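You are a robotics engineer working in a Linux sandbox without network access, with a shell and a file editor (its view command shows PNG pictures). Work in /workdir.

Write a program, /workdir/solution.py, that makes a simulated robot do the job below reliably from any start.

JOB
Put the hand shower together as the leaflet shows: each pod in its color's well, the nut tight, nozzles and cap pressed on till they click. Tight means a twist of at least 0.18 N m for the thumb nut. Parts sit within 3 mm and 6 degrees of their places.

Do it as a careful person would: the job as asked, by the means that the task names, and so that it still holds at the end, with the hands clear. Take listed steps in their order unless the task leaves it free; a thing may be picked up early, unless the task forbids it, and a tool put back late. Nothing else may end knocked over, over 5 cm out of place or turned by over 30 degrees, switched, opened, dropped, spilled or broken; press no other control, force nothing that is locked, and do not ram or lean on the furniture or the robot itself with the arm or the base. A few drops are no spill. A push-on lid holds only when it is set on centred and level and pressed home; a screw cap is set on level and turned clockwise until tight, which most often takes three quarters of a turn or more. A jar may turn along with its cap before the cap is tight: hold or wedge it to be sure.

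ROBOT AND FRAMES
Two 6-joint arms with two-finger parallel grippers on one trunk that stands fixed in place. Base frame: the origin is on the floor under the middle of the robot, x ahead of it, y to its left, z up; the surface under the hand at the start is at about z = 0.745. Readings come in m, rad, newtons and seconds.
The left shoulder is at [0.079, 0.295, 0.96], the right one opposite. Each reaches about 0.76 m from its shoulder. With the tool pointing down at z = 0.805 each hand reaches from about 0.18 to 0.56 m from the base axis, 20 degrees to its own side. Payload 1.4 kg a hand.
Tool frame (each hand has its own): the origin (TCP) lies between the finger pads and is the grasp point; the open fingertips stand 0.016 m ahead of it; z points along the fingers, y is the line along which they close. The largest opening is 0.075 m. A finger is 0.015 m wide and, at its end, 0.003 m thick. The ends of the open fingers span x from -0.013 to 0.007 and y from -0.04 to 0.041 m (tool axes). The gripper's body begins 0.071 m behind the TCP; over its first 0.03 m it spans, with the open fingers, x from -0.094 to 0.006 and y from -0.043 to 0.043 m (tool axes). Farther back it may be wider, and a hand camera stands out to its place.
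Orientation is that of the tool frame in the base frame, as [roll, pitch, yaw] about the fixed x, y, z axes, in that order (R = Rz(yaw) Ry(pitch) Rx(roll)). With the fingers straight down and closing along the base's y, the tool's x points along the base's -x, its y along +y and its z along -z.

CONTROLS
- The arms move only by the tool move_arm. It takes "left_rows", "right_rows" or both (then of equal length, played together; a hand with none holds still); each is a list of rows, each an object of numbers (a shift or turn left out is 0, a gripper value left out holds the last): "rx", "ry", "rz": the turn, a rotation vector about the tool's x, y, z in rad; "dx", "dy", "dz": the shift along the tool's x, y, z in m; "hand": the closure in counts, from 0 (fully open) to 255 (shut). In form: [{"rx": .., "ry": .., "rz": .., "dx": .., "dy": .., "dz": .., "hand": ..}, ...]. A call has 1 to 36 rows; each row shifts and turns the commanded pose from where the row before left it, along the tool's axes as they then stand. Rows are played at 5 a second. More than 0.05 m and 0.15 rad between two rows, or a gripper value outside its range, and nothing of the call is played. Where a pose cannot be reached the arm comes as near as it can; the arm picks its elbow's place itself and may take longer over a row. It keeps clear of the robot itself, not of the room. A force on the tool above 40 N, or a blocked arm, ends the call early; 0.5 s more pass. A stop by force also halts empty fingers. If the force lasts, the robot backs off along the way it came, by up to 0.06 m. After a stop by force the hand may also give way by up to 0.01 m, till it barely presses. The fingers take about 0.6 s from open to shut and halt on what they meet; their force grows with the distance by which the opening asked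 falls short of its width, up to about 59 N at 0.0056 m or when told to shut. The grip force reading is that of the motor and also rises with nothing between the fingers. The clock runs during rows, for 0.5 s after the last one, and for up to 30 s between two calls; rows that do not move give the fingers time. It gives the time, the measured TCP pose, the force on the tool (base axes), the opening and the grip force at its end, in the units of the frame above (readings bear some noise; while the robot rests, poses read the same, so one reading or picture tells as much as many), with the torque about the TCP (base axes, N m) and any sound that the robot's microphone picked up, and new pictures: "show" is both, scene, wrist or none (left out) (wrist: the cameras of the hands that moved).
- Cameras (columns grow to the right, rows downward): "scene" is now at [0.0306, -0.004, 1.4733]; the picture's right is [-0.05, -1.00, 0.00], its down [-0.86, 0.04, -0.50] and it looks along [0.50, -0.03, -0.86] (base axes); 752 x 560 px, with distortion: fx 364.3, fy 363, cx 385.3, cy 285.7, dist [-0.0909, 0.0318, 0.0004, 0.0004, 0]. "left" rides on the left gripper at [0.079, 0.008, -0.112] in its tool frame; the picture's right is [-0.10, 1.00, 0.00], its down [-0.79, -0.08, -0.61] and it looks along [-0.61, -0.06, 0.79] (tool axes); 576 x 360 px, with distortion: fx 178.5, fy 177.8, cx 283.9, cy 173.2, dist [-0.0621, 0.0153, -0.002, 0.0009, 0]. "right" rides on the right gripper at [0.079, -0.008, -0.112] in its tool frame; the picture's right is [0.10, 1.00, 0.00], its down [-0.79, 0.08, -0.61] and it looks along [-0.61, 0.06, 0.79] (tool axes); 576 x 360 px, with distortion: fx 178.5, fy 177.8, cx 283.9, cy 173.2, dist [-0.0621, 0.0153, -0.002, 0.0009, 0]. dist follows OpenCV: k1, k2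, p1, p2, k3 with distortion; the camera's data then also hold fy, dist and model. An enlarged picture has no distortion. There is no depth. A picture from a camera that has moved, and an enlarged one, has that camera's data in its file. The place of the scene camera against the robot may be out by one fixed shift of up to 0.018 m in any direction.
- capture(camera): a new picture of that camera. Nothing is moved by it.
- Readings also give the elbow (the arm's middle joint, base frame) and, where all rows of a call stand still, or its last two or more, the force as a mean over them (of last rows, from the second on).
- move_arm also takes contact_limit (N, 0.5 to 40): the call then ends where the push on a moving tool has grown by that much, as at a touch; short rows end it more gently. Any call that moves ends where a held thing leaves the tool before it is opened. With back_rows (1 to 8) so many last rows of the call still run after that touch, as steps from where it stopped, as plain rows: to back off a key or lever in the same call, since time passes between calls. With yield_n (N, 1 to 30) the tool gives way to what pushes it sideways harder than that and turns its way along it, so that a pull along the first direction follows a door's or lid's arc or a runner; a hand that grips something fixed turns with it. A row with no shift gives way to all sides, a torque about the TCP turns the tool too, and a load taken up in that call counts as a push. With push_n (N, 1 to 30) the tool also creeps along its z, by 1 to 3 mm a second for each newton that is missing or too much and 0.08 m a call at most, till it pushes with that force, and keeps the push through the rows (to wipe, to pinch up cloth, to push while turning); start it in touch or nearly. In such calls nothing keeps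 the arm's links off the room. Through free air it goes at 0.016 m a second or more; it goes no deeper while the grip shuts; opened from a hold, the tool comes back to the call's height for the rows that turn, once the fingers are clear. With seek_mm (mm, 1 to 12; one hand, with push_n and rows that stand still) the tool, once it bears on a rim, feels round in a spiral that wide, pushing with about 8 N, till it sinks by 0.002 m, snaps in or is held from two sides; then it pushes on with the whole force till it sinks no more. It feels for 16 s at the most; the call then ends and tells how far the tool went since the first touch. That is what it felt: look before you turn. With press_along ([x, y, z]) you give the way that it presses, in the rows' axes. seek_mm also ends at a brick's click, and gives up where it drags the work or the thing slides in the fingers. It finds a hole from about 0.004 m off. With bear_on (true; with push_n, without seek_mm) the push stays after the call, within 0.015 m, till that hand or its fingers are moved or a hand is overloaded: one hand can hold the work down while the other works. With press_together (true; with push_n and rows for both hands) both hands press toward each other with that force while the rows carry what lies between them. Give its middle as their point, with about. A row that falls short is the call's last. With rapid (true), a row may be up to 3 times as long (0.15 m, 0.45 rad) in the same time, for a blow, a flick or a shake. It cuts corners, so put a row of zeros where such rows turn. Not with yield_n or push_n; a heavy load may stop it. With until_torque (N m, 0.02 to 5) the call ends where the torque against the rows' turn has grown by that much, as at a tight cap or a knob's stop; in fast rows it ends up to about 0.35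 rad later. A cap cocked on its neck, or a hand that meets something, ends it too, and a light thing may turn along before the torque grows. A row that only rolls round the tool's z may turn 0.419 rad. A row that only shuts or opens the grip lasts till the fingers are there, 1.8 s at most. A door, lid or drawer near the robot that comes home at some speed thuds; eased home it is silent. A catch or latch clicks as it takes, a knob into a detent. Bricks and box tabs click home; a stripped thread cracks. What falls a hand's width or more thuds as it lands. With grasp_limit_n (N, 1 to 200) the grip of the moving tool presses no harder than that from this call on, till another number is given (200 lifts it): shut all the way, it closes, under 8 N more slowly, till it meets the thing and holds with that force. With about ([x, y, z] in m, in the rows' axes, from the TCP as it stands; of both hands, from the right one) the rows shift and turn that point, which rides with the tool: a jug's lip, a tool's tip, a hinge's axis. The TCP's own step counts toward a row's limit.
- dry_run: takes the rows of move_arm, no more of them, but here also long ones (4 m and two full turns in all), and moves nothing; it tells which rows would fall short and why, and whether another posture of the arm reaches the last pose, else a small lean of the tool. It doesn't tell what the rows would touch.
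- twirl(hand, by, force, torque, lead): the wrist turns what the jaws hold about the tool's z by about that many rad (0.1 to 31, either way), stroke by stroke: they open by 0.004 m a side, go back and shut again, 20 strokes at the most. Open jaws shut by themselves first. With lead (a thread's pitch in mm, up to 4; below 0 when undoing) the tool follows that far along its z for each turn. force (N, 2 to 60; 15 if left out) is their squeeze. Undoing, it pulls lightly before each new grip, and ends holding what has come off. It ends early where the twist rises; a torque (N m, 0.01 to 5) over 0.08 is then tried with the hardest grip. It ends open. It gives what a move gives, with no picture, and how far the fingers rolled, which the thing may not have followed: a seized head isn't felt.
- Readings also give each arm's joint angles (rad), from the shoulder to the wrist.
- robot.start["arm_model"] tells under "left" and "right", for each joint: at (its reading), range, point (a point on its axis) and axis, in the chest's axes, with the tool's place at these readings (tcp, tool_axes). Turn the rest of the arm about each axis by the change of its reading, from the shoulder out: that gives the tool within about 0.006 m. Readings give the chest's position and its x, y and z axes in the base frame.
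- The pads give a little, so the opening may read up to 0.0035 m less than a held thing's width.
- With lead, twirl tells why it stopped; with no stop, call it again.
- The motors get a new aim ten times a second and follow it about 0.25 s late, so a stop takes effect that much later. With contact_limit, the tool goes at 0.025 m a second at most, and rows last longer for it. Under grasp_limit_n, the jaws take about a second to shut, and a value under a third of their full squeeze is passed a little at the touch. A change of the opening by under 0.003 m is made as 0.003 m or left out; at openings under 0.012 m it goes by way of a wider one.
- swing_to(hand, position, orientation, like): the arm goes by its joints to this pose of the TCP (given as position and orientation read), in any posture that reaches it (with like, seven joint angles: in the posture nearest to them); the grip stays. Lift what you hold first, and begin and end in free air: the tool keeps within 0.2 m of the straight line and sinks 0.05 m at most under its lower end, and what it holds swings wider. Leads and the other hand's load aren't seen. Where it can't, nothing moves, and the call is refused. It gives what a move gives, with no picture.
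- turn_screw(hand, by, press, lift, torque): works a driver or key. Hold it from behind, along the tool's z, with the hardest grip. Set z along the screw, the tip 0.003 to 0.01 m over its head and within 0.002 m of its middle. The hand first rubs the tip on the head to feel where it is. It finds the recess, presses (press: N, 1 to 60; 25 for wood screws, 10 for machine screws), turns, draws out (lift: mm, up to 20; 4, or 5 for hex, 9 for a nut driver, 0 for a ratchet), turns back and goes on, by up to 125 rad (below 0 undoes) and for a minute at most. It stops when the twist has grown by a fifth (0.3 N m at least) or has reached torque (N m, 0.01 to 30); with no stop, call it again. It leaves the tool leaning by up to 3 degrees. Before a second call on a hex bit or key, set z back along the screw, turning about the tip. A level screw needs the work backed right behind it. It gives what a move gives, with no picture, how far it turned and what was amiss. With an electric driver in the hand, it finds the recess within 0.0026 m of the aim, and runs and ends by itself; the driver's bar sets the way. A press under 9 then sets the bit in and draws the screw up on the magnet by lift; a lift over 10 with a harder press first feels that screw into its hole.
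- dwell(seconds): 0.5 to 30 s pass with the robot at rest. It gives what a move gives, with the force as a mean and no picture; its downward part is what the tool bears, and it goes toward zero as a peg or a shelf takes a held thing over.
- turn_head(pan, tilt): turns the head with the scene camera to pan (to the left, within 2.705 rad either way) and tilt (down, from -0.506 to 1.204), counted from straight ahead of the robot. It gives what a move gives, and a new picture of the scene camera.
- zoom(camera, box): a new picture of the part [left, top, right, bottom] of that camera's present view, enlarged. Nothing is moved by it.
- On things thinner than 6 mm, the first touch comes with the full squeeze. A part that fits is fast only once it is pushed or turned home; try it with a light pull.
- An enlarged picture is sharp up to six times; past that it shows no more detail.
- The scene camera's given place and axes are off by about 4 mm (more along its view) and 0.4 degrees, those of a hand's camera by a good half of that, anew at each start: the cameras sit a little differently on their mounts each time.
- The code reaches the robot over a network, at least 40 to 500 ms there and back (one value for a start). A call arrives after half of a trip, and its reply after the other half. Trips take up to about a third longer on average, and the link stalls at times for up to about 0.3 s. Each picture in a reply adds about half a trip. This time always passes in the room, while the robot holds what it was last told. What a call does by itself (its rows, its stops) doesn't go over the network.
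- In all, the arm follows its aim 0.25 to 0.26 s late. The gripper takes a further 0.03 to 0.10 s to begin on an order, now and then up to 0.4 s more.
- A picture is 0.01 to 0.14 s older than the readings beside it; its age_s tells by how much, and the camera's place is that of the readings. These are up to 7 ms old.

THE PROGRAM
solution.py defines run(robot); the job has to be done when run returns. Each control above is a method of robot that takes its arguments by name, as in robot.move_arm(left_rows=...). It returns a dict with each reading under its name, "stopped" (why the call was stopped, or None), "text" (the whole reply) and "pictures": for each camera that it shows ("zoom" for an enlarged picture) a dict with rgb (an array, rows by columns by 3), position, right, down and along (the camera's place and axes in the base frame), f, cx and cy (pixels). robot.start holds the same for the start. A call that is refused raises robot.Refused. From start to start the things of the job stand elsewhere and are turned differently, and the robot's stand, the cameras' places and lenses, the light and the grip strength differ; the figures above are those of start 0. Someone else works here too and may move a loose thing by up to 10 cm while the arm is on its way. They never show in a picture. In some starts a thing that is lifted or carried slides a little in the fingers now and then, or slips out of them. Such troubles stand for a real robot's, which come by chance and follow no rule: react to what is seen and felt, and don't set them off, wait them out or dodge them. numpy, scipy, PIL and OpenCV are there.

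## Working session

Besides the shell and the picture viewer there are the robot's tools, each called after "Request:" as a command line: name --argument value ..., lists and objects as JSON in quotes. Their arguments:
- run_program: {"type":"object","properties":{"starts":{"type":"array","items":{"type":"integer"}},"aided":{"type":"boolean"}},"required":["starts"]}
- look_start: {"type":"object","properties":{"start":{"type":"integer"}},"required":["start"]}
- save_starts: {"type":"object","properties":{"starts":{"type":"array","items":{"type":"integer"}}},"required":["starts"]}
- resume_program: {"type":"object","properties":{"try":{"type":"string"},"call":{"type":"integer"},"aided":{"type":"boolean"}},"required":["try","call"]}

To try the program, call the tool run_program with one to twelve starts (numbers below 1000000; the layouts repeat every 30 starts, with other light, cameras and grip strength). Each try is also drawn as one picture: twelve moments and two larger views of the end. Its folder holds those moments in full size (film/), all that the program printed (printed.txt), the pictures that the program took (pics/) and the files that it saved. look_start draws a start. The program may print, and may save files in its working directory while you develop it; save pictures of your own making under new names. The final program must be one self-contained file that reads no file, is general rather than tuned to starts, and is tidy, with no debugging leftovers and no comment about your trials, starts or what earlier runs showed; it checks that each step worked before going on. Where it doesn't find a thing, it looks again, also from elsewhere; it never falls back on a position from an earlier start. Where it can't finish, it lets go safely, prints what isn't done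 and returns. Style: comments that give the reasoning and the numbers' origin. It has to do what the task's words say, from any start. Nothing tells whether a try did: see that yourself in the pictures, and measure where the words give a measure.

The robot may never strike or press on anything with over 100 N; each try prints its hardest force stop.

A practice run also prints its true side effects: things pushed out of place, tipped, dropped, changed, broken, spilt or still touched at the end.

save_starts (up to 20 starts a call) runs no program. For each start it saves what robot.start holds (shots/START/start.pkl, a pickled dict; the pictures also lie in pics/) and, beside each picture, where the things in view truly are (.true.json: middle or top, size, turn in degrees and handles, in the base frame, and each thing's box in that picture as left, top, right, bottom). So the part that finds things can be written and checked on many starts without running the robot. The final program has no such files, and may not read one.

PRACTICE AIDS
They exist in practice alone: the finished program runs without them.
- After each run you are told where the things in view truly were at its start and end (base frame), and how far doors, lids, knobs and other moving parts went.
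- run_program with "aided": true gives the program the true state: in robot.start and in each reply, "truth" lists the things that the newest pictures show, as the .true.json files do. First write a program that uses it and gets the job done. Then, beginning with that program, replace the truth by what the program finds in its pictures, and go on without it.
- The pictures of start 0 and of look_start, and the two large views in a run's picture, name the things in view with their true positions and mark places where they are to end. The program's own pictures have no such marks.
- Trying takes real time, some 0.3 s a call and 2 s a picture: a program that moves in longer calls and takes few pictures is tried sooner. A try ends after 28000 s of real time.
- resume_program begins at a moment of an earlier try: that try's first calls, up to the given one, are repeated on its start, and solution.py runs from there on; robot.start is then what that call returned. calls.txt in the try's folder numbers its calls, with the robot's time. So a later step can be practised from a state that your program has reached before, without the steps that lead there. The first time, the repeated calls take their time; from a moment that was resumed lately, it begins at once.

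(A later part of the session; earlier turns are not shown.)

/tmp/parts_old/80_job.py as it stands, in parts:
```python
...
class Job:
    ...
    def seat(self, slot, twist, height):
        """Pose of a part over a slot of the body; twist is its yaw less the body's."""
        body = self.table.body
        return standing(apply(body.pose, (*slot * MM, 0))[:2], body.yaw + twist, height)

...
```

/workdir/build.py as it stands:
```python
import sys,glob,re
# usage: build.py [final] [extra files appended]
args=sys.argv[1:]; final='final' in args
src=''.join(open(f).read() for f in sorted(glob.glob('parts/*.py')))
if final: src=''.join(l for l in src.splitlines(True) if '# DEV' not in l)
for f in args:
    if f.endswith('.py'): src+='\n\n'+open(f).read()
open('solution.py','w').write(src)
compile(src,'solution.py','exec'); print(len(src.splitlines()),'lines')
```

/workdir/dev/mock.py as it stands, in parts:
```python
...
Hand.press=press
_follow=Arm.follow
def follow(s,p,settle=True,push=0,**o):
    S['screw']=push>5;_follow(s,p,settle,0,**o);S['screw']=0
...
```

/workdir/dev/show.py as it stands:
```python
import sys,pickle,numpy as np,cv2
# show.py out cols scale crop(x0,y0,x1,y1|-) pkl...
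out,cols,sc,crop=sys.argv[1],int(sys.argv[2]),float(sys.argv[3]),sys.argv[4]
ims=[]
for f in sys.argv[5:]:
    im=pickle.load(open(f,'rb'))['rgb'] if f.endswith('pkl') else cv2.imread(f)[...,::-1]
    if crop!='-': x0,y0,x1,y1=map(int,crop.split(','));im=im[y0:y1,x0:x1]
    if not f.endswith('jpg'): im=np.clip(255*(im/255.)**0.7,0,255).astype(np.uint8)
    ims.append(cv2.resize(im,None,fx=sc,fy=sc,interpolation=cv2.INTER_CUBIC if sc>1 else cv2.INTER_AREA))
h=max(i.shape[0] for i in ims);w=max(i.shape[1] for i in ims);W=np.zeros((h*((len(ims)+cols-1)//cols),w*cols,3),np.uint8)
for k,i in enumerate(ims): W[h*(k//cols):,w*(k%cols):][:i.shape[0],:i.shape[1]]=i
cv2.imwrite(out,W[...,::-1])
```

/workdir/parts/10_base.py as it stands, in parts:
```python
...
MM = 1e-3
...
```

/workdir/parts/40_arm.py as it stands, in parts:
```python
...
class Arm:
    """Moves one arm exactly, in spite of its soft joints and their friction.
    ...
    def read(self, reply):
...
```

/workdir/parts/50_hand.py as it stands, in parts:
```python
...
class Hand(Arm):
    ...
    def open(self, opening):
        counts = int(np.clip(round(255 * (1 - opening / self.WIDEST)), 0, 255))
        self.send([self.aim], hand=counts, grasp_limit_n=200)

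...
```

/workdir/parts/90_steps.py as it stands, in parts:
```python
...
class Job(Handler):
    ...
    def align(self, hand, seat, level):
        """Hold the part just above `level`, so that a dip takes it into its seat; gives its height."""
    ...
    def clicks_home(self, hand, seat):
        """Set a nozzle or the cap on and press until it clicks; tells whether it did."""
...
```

```bash
cd /workdir && ./py dev/show.py v/a.png 2 0.6 - runs/027_start144/fit/view009.jpg runs/027_start144/fit/view053.jpg runs/027_start147/fit/view320.jpg runs/027_start147/fit/view350.jpg; grep -n "find\|PRINT" runs/027_start144/log.txt | head -20
```

```text
2:  9    10   find  14 spreader plate@[313.4 177.0] spacer ring@[484.0  79.5] rotor@[ 298.2 -198.7] face plate@[ 394.1 -365.4] body@[ 510.9 -210.6] orange pod@[472.7 349.8] black pod@[267.8 312.3] thumb nut@[ 265.9 -322.9] nozzle@[394.3 -83.6] nozzle@[324.3  36.7] nozzle@[ 303.9 -131.9] nozzle@[ 635.0 -362.7] cap@[150.1 669.2]/90 white pod@[147.1 609.4]/90
42: 42    72  PRINT Trouble: the white pod is not where it was.
46: 53    84   find  14 spreader plate@[313.4 176.9] spacer ring@[483.9  79.4] rotor@[ 298.2 -198.8] face plate@[ 394.2 -365.4] body@[279.7 -54.7] orange pod@[472.6 349.7] black pod@[267.8 312.2] thumb nut@[ 266.0 -322.9] nozzle@[324.3  36.7] nozzle@[394.3 -83.6] nozzle@[ 303.9 -132.1] nozzle@[ 635.2 -362.7] cap@[150.1 670.6]/90 white pod@[147.2 609.2]/90
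58: 57   101  PRINT Trouble: the white pod is not where it was.
62: 68   113   find  14 spreader plate@[313.4 176.9] spacer ring@[483.9  79.4] rotor@[ 298.2 -198.8] face plate@[ 394.2 -365.5] body@[279.7 -54.7] orange pod@[472.6 349.7] black pod@[267.8 312.2] thumb nut@[ 266.0 -322.9] nozzle@[324.3  36.7] nozzle@[394.3 -83.6] nozzle@[ 303.8 -132.1] nozzle@[ 635.2 -362.7] cap@[150.1 670.0]/90 white pod@[147.2 610.1]/90
74: 72   130  PRINT Trouble: the white pod is not where it was.
78: 83   143   find  14 spreader plate@[313.4 176.9] spacer ring@[484.0  79.4] rotor@[ 298.2 -198.8] face plate@[ 394.2 -365.5] body@[279.7 -54.7] orange pod@[472.6 349.7] black pod@[267.8 312.2] thumb nut@[ 266.0 -323.0] nozzle@[324.3  36.7] nozzle@[394.3 -83.6] nozzle@[ 303.8 -132.1] nozzle@[ 635.1 -362.7] cap@[150.1 669.9]/90 white pod@[147.2 607.3]/90
90: 87   160  PRINT Trouble: the white pod is not where it was.
94: 98   172   find  14 spreader plate@[313.4 176.9] spacer ring@[483.9  79.4] rotor@[ 298.2 -198.8] face plate@[ 394.2 -365.5] body@[279.7 -54.7] orange pod@[472.6 349.7] black pod@[267.8 312.2] thumb nut@[ 266.0 -322.9] nozzle@[324.3  36.8] nozzle@[394.3 -83.7] nozzle@[ 635.2 -362.7] nozzle@[ 303.9 -132.1] cap@[150.1 670.1]/90 white pod@[147.2 608.1]/90
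106:102   189  PRINT Trouble: the white pod is not where it was.
110:113   201   find  14 spreader plate@[313.4 176.9] spacer ring@[483.9  79.4] rotor@[ 298.2 -198.8] face plate@[ 394.2 -365.4] body@[279.7 -54.7] orange pod@[472.6 349.7] black pod@[267.8 312.2] thumb nut@[ 265.9 -323.0] nozzle@[324.3  36.8] nozzle@[394.3 -83.6] nozzle@[ 635.1 -362.7] nozzle@[ 303.9 -132.1] cap@[150.1 670.2]/90 white pod@[147.2 610.3]/90
122:117   218  PRINT Trouble: the white pod is not where it was.
126:128   231   find  14 spreader plate@[313.4 176.9] spacer ring@[483.9  79.4] rotor@[ 298.2 -198.8] face plate@[ 394.2 -365.5] body@[279.6 -54.7] orange pod@[472.6 349.7] black pod@[267.8 312.2] thumb nut@[ 266.1 -322.9] nozzle@[324.3  36.7] nozzle@[394.3 -83.6] nozzle@[ 303.8 -132.0] nozzle@[ 635.2 -362.7] cap@[150.2 668.8]/90 white pod@[147.2 610.6]/90
144:139   265  PRINT Trouble: the white pod is not in the fingers.
148:150   273   find  14 spreader plate@[313.4 176.9] spacer ring@[483.9  79.4] rotor@[ 298.2 -198.8] face plate@[ 394.2 -365.5] body@[279.7 -54.7] orange pod@[472.6 349.7] black pod@[267.8 312.2] thumb nut@[ 266.0 -322.9] nozzle@[324.3  36.7] nozzle@[394.3 -83.7] nozzle@[ 635.2 -362.7] nozzle@[ 303.9 -132.0] cap@[155.6 670.6]/90 white pod@[147.1 608.7]/90
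160:154   290  PRINT Trouble: the white pod is not where it was.
164:165   302   find  14 spreader plate@[313.4 176.9] spacer ring@[483.9  79.4] rotor@[ 298.2 -198.8] face plate@[ 394.2 -365.4] body@[279.7 -54.7] orange pod@[472.6 349.7] black pod@[267.8 312.2] thumb nut@[ 266.0 -322.9] nozzle@[324.3  36.7] nozzle@[394.3 -83.6] nozzle@[ 635.1 -362.7] nozzle@[ 303.9 -132.1] cap@[150.2 669.6]/90 white pod@[147.2 608.2]/90
183:177   332  PRINT Trouble: the white pod is not where it was.
187:188   340   find  14 spreader plate@[313.4 176.9] spacer ring@[483.9  79.4] rotor@[ 298.2 -198.8] face plate@[ 394.2 -365.5] body@[279.7 -54.7] orange pod@[472.6 349.7] black pod@[267.8 312.2] thumb nut@[ 265.9 -323.0] nozzle@[324.3  36.8] nozzle@[394.3 -83.6] nozzle@[ 303.9 -132.0] nozzle@[ 635.1 -362.7] white pod@[147.1 609.0]/90 cap@[155.6 670.1]/90
212:206   382  PRINT Trouble: the white pod is not in the fingers.
```

View /workdir/v/a.png

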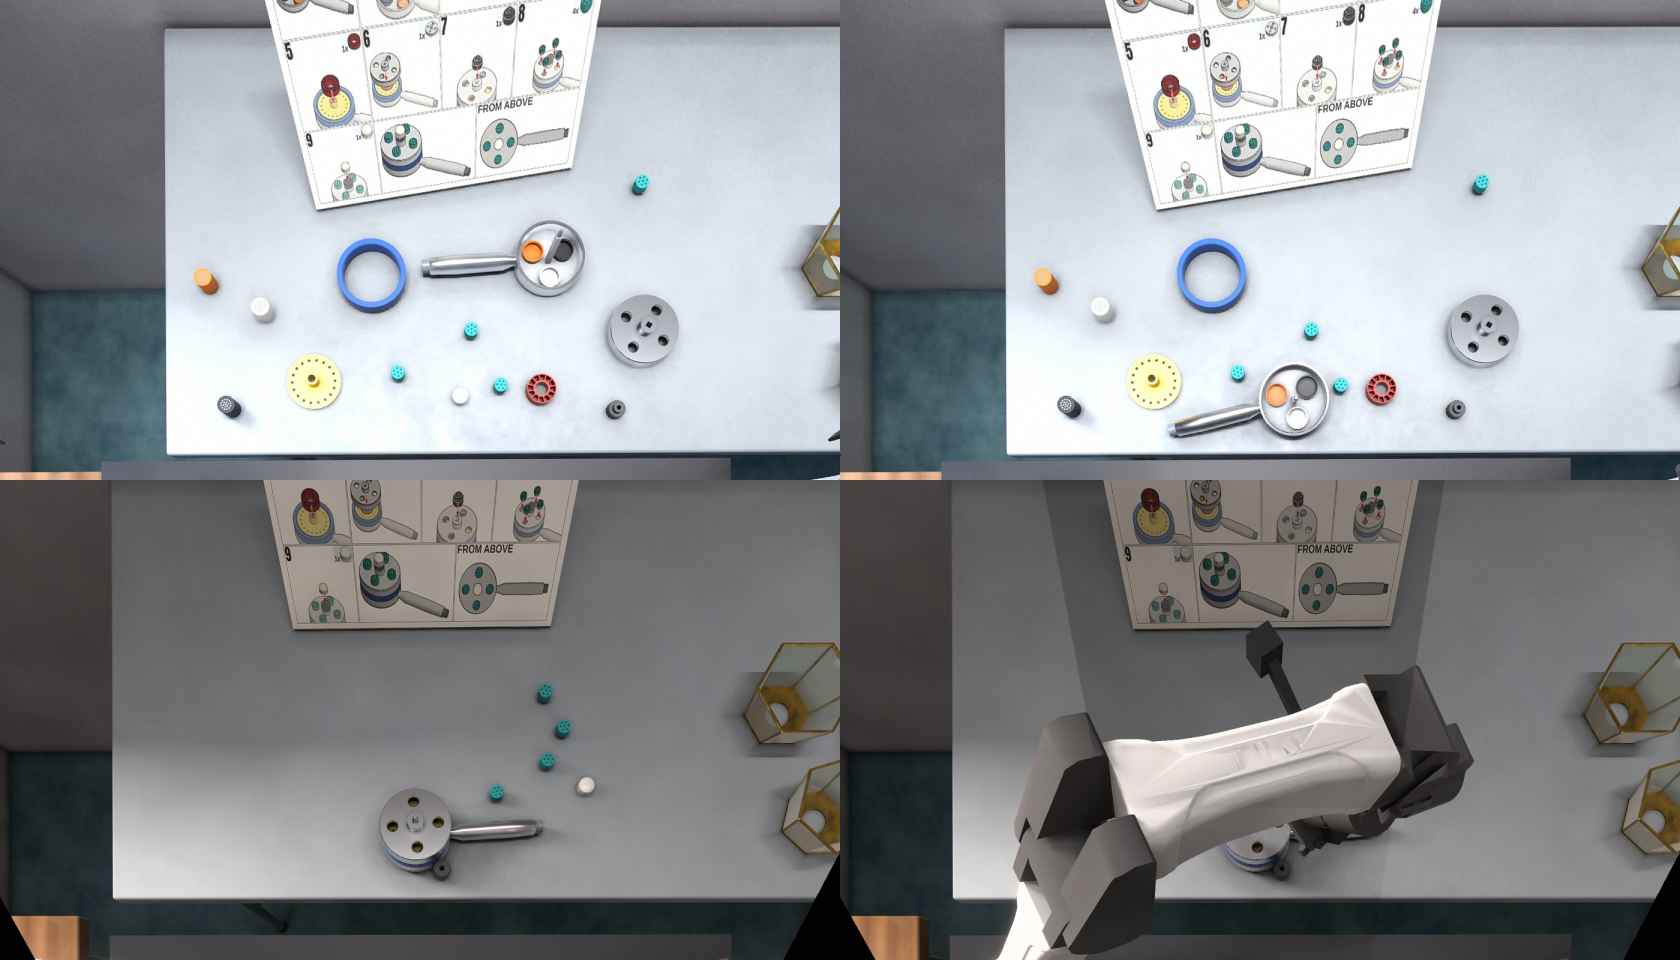

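```bash
cd /workdir && (timeout 560 ./py dev/mock.py $(seq 0 14) > /tmp/m1.txt 2>&1 & timeout 560 ./py dev/mock.py $(seq 15 29) > /tmp/m2.txt 2>&1; wait; cat /tmp/m1.txt /tmp/m2.txt | cut -c1-420)
```

```text
0 robot 1952s cpu 38s body [320.  60.]  whi:l0 bod:r16 whi:l0 bla:l0 ora:l0 spa:l0 spr:l32 spr:l0 rot:l0 fac:r0 thu:r0 noz:l0 noz:r0 noz:r0 [Trouble: the nozzle does not go home.] noz:r0 [Trouble: the nozzle does not go home.] noz:r0 [Trouble: the nozzle does not go home.] noz:r0 [Trouble: the nozzle does not go home.] noz:r0 [Trouble: the nozzle does not go home.] noz:r0 [Trouble: the nozzle does not go home.] noz:r
1 robot 979s cpu 30s body [350. -30.]  bla:r0 thu:l0 bod:r8 whi:l0 bla:r0 ora:r0 spa:l0 spr:l0 rot:l0 fac:r0 thu:l0 noz:l0 noz:r0 noz:r0 noz:r24 noz:r0 cap:r0 [The hand shower is assembled.]
2 robot 1942s cpu 32s body [320.  45.]  bod:l16 whi:l0 bla:l0 ora:l0 spa:l0 spr:l0 rot:l0 fac:r0 thu:r0 noz:l0 noz:l0 noz:r0 noz:r0 [Trouble: the nozzle does not go home.] noz:r0 [Trouble: the nozzle does not go home.] noz:r0 [Trouble: the nozzle does not go home.] noz:r0 [Trouble: the nozzle does not go home.] noz:r0 [Trouble: the nozzle does not go home.] noz:r0 [Trouble: the nozzle does not go home.] noz:r0 [Troub
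3 robot 1931s cpu 43s body [310.  60.]  thu:l0 bod:l24 whi:l0 bla:l0 ora:l0 spa:l0 spr:l0 rot:l0 fac:r32 fac:l0 thu:l0 noz:l0 noz:r0 [Trouble: the nozzle does not go home.] noz:r0 [Trouble: the nozzle does not go home.] noz:r0 [Trouble: the nozzle does not go home.] noz:r0 [Trouble: the nozzle does not go home.] noz:r0 [Trouble: the nozzle does not go home.] noz:r0 [Trouble: the nozzle does not go home.] noz:r8 [Trou
4 robot 1959s cpu 33s body [370. -15.]  bla:l0 ora:r0 bod:r32 whi:l0 bla:l0 ora:r0 spa:l0 spr:l0 rot:l0 fac:r16 thu:r0 noz:l0 noz:r0 [Trouble: the nozzle does not go home.] noz:r0 [Trouble: the nozzle does not go home.] noz:r0 [Trouble: the nozzle does not go home.] noz:r0 [Trouble: the nozzle does not go home.] noz:r0 [Trouble: the nozzle does not go home.] noz:r0 [Trouble: the nozzle does not go home.] noz:r0 [Trou
5 robot 1995s cpu 31s body [380.  30.]  bod:l16 whi:l0 bla:l0 ora:l0 spa:l0 spr:l0 rot:l0 fac:r0 thu:r0 noz:l0 noz:l0 noz:r0 noz:r0 [Trouble: the nozzle does not go home.] noz:r0 [Trouble: the nozzle does not go home.] noz:r0 [Trouble: the nozzle does not go home.] noz:r0 [Trouble: the nozzle does not go home.] noz:r0 [Trouble: the nozzle does not go home.] noz:r0 [Trouble: the nozzle does not go home.] noz:r0 [Troub
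6 robot 1084s cpu 26s body [360. -60.]  bod:r24 whi:l0 bla:l0 ora:l0 spa:l0 spr:l46 spr:r0 rot:l0 fac:r24 fac:r0 thu:r0 noz:r0 noz:r0 noz:r0 [Trouble: the nozzle does not go home.] noz:r0 noz:r50 noz:r0 cap:r0 [The hand shower is assembled.]
7 robot 963s cpu 27s body [340. -15.]  rot:l0 bod:r8 whi:l16 bla:l0 ora:l0 spa:l0 spr:l0 rot:l0 fac:r0 thu:r0 noz:l0 noz:l0 noz:r16 noz:r0 noz:r32 noz:r0 cap:r0 [The hand shower is assembled.]
8 robot 988s cpu 22s body [320.  90.]  noz:l0 bod:r16 whi:r0 bla:r0 ora:l0 spa:l0 spr:l24 spr:l0 rot:l0 fac:r0 thu:r0 noz:l0 noz:l0 noz:l0 noz:r24 noz:l0 cap:r0 [The hand shower is assembled.]
9 robot 916s cpu 23s body [370. -15.]  noz:l0 bod:r8 whi:l0 bla:l0 ora:r0 spa:l0 spr:l0 rot:l0 fac:r0 thu:r0 noz:r0 noz:r0 noz:r0 noz:r0 cap:r32 cap:r0 [The hand shower is assembled.]
10 robot 965s cpu 18s body [360. -15.]  noz:l0 thu:r0 bod:r8 whi:l0 bla:l0 ora:l0 spa:l0 spr:l0 rot:l0 fac:r0 thu:r0 noz:l0 noz:r0 noz:r40 noz:r0 noz:r0 cap:r0 [The hand shower is assembled.]
11 robot 2090s cpu 31s body [360.  15.]  noz:l0 cap:r0 bod:l16 whi:l0 bla:r0 ora:l0 spa:l0 spr:l40 spr:l0 rot:l0 fac:r40 fac:l0 thu:l0 noz:l0 noz:r0 noz:r0 [Trouble: the nozzle does not go home.] noz:r0 [Trouble: the nozzle does not go home.] noz:r0 [Trouble: the nozzle does not go home.] noz:r0 [Trouble: the nozzle does not go home.] noz:r0 [Trouble: the nozzle does not go home.] noz:r0 [Trouble: the nozzle does not
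12 robot 1047s cpu 42s body [420.  60.]  noz:l0 bod:l24 whi:l0 bla:l0 ora:l0 spa:l0 DRAG:spr 0.735 [  2. 182.  48. -90.] spr:l46 spr:l0 rot:l0 fac:r50 fac:l0 thu:r0 noz:l0 noz:l0 noz:l0 DRAG:noz 0.727 [ 21. 201.  60. -90.] noz:r46 noz:l0 cap:r16 [The hand shower is assembled.]
13 robot 999s cpu 23s body [370. -15.]  ora:r0 thu:r0 bod:r24 whi:l0 bla:l0 ora:r0 spa:l0 spr:l0 rot:l0 fac:r0 thu:r0 noz:r0 noz:l46 noz:r0 noz:r40 noz:r0 noz:r40 noz:r0 cap:r0 [The hand shower is assembled.]
14 robot 1975s cpu 29s body [380. -15.]  rot:l0 bod:r16 whi:l0 bla:r0 ora:l0 spa:l0 spr:l16 rot:l0 fac:r0 thu:r0 noz:r0 noz:r0 noz:r0 [Trouble: the nozzle does not go home.] noz:r0 [Trouble: the nozzle does not go home.] noz:r0 [Trouble: the nozzle does not go home.] noz:r0 [Trouble: the nozzle does not go home.] noz:r0 [Trouble: the nozzle does not go home.] noz:r0 [Trouble: the nozzle does not go home.] noz:r0 [Tro
15 robot 989s cpu 21s body [390.  45.]  spr:l0 bod:r32 whi:l0 bla:r0 ora:r0 spa:l0 spr:l0 rot:l0 fac:r40 fac:l0 thu:r0 noz:l24 noz:l0 noz:r0 noz:r0 noz:r0 cap:r0 [The hand shower is assembled.]
16 robot 2041s cpu 39s body [360.  15.]  noz:l0 bod:r16 whi:l0 bla:l32 bla:l0 ora:l0 spa:l0 spr:l0 rot:l0 fac:r32 fac:l0 thu:r0 noz:l0 noz:l0 noz:r0 [Trouble: the nozzle does not go home.] noz:r0 [Trouble: the nozzle does not go home.] noz:r0 [Trouble: the nozzle does not go home.] noz:r0 [Trouble: the nozzle does not go home.] noz:r0 [Trouble: the nozzle does not go home.] noz:r0 [Trouble: the nozzle does not go hom
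17 robot 2016s cpu 39s body [320.  60.]  bod:r0 whi:l32 whi:l0 bla:r0 ora:l0 spa:l0 spr:l0 rot:l0 fac:r0 thu:r0 noz:l0 noz:l0 noz:r0 noz:r0 cap:r0 [Trouble: the cap does not go home.] cap:r0 [Trouble: the cap does not go home.] cap:r0 [Trouble: the cap does not go home.] cap:r0 [Trouble: the cap does not go home.] cap:r0 [Trouble: the cap does not go home.] cap:r0 [Trouble: the cap does not go home.] cap:r0 [Trouble:
18 robot 1901s cpu 31s body [360.  15.]  rot:r0 bod:r8 whi:l0 bla:l0 ora:l0 spa:l0 spr:l16 rot:r0 fac:r0 thu:r0 noz:l0 noz:r0 [Trouble: the nozzle does not go home.] noz:r0 [Trouble: the nozzle does not go home.] noz:r0 [Trouble: the nozzle does not go home.] noz:r0 [Trouble: the nozzle does not go home.] noz:r0 [Trouble: the nozzle does not go home.] noz:r0 [Trouble: the nozzle does not go home.] noz:r0 [Trouble: th
19 robot 1999s cpu 32s body [310. -30.]  noz:r0 cap:r0 bod:l24 whi:r0 bla:l0 ora:l0 spa:l0 spr:l16 rot:l0 fac:r32 fac:r0 thu:r0 noz:l0 noz:r0 noz:r0 [Trouble: the nozzle does not go home.] noz:r0 [Trouble: the nozzle does not go home.] noz:r0 [Trouble: the nozzle does not go home.] noz:r0 [Trouble: the nozzle does not go home.] noz:r0 [Trouble: the nozzle does not go home.] noz:r0 [Trouble: the nozzle does not go hom
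20 robot 1063s cpu 29s body [410. -60.]  whi:r0 noz:l0 noz:l0 bod:l16 whi:r0 bla:l8 ora:r0 spa:l0 spr:l0 rot:l0 fac:r24 fac:r0 thu:r50 thu:r0 noz:r0 noz:l0 noz:r0 noz:l0 cap:r0 [The hand shower is assembled.]
21 robot 1984s cpu 31s body [360.  15.]  bod:l0 whi:l0 bla:r0 ora:r0 spa:l0 spr:l0 rot:l0 fac:r0 thu:r32 thu:l0 noz:r0 noz:r0 noz:r0 [Trouble: the nozzle does not go home.] noz:r0 [Trouble: the nozzle does not go home.] noz:r8 [Trouble: the nozzle does not go home.] noz:r8 [Trouble: the nozzle does not go home.] noz:r8 [Trouble: the nozzle does not go home.] noz:r8 [Trouble: the nozzle does not go home.] noz:r8 [Trou
22 robot 2069s cpu 31s body [380.  30.]  whi:l0 bod:r40 whi:l0 bla:r0 ora:l0 spa:l32 spa:l0 spr:l16 rot:l0 fac:r40 fac:l0 thu:r0 noz:r0 noz:r0 noz:r0 [Trouble: the nozzle does not go home.] noz:r8 [Trouble: the nozzle does not go home.] noz:r8 [Trouble: the nozzle does not go home.] noz:r8 [Trouble: the nozzle does not go home.] noz:r8 [Trouble: the nozzle does not go home.] noz:r8 [Trouble: the nozzle does not go ho
23 robot 986s cpu 29s body [320.  45.]  bod:l16 whi:l0 bla:r0 ora:l32 ora:l0 spa:l0 spr:l32 spr:l0 rot:l0 fac:r0 thu:r0 noz:r0 noz:l0 noz:r0 noz:r0 cap:r24 cap:l0 [The hand shower is assembled.]
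24 robot 1529s cpu 34s body [350.   0.]  noz:r0 bod:r0 whi:l0 bla:l0 ora:l0 spa:l0 spr:l0 rot:r0 fac:r0 thu:r0 noz:r0 noz:r0 noz:r0 [Trouble: the nozzle does not go home.] noz:r0 [Trouble: the nozzle does not go home.] noz:r0 [Trouble: the nozzle does not go home.] noz:r0 [Trouble: the nozzle does not go home.] noz:r0 [Trouble: the nozzle does not go home.] noz:l0 noz:r24 noz:l0 cap:l0 [The hand shower is assembled.]
25 robot 2063s cpu 38s body [380.  30.]  ora:r0 bod:l8 whi:l0 bla:r0 ora:r0 spa:l0 spr:l40 spr:l0 rot:l0 fac:r53 fac:l0 thu:r0 noz:l0 noz:l0 noz:r0 [Trouble: the nozzle does not go home.] noz:r8 [Trouble: the nozzle does not go home.] noz:r8 [Trouble: the nozzle does not go home.] noz:r8 [Trouble: the nozzle does not go home.] noz:r8 [Trouble: the nozzle does not go home.] noz:r8 [Trouble: the nozzle does not go home
26 robot 1015s cpu 18s body [360.  15.]  bod:r16 whi:l0 bla:l0 ora:l0 spa:l0 spr:l16 rot:l0 fac:r0 thu:r0 noz:l0 noz:r0 [Trouble: the nozzle does not go home.] noz:r0 noz:r32 noz:r0 noz:r0 cap:r0 [The hand shower is assembled.]
27 robot 914s cpu 17s body [360. -15.]  whi:l0 bod:l16 whi:l0 bla:l16 ora:l0 spa:l0 spr:l0 rot:l0 fac:r40 fac:r0 thu:r0 noz:r0 noz:r0 noz:r0 noz:r16 noz:r0 cap:r0 [The hand shower is assembled.]
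28 robot 979s cpu 24s body [380. -30.]  bod:r16 whi:l0 bla:l8 ora:l53 ora:r0 spa:l0 spr:l50 spr:r0 rot:l0 fac:r40 fac:r0 thu:r0 noz:l0 noz:r0 noz:r0 noz:r0 cap:r0 [The hand shower is assembled.]
29 robot 82s cpu 1s body [360.  45.]  rot:r0 bod:r32 [Trouble: the white pod has not been seen.] [Trouble: the white pod has not been seen.] [Trouble: the white pod has not been seen.] [Trouble: the white pod has not been seen.] [Trouble: the white pod has not been seen.] [Trouble: the white pod has not been seen.] [Trouble: the white pod has not been seen.] [Trouble: the white pod has not been seen.] [Trouble: the w
```

```bash
cd /workdir && python3 - <<'E'
s=open('dev/mock.py').read()
s=s.replace("_follow=Arm.follow\n","def clicks_home(self,hand,seat):\n    self.align(hand,seat,(seat.height+6)*MM);return True\nJob.clicks_home=clicks_home\n_follow=Arm.follow\n",1)
open('dev/mock.py','w').write(s)
E
python3 build.py dev/trace.py; (nohup nice ./py dev/mock.py 0 2 3 4 5 11 14 16 17 18 19 21 22 24 25 > /tmp/m1.txt 2>&1 &)
```

```text
2177 lines
```

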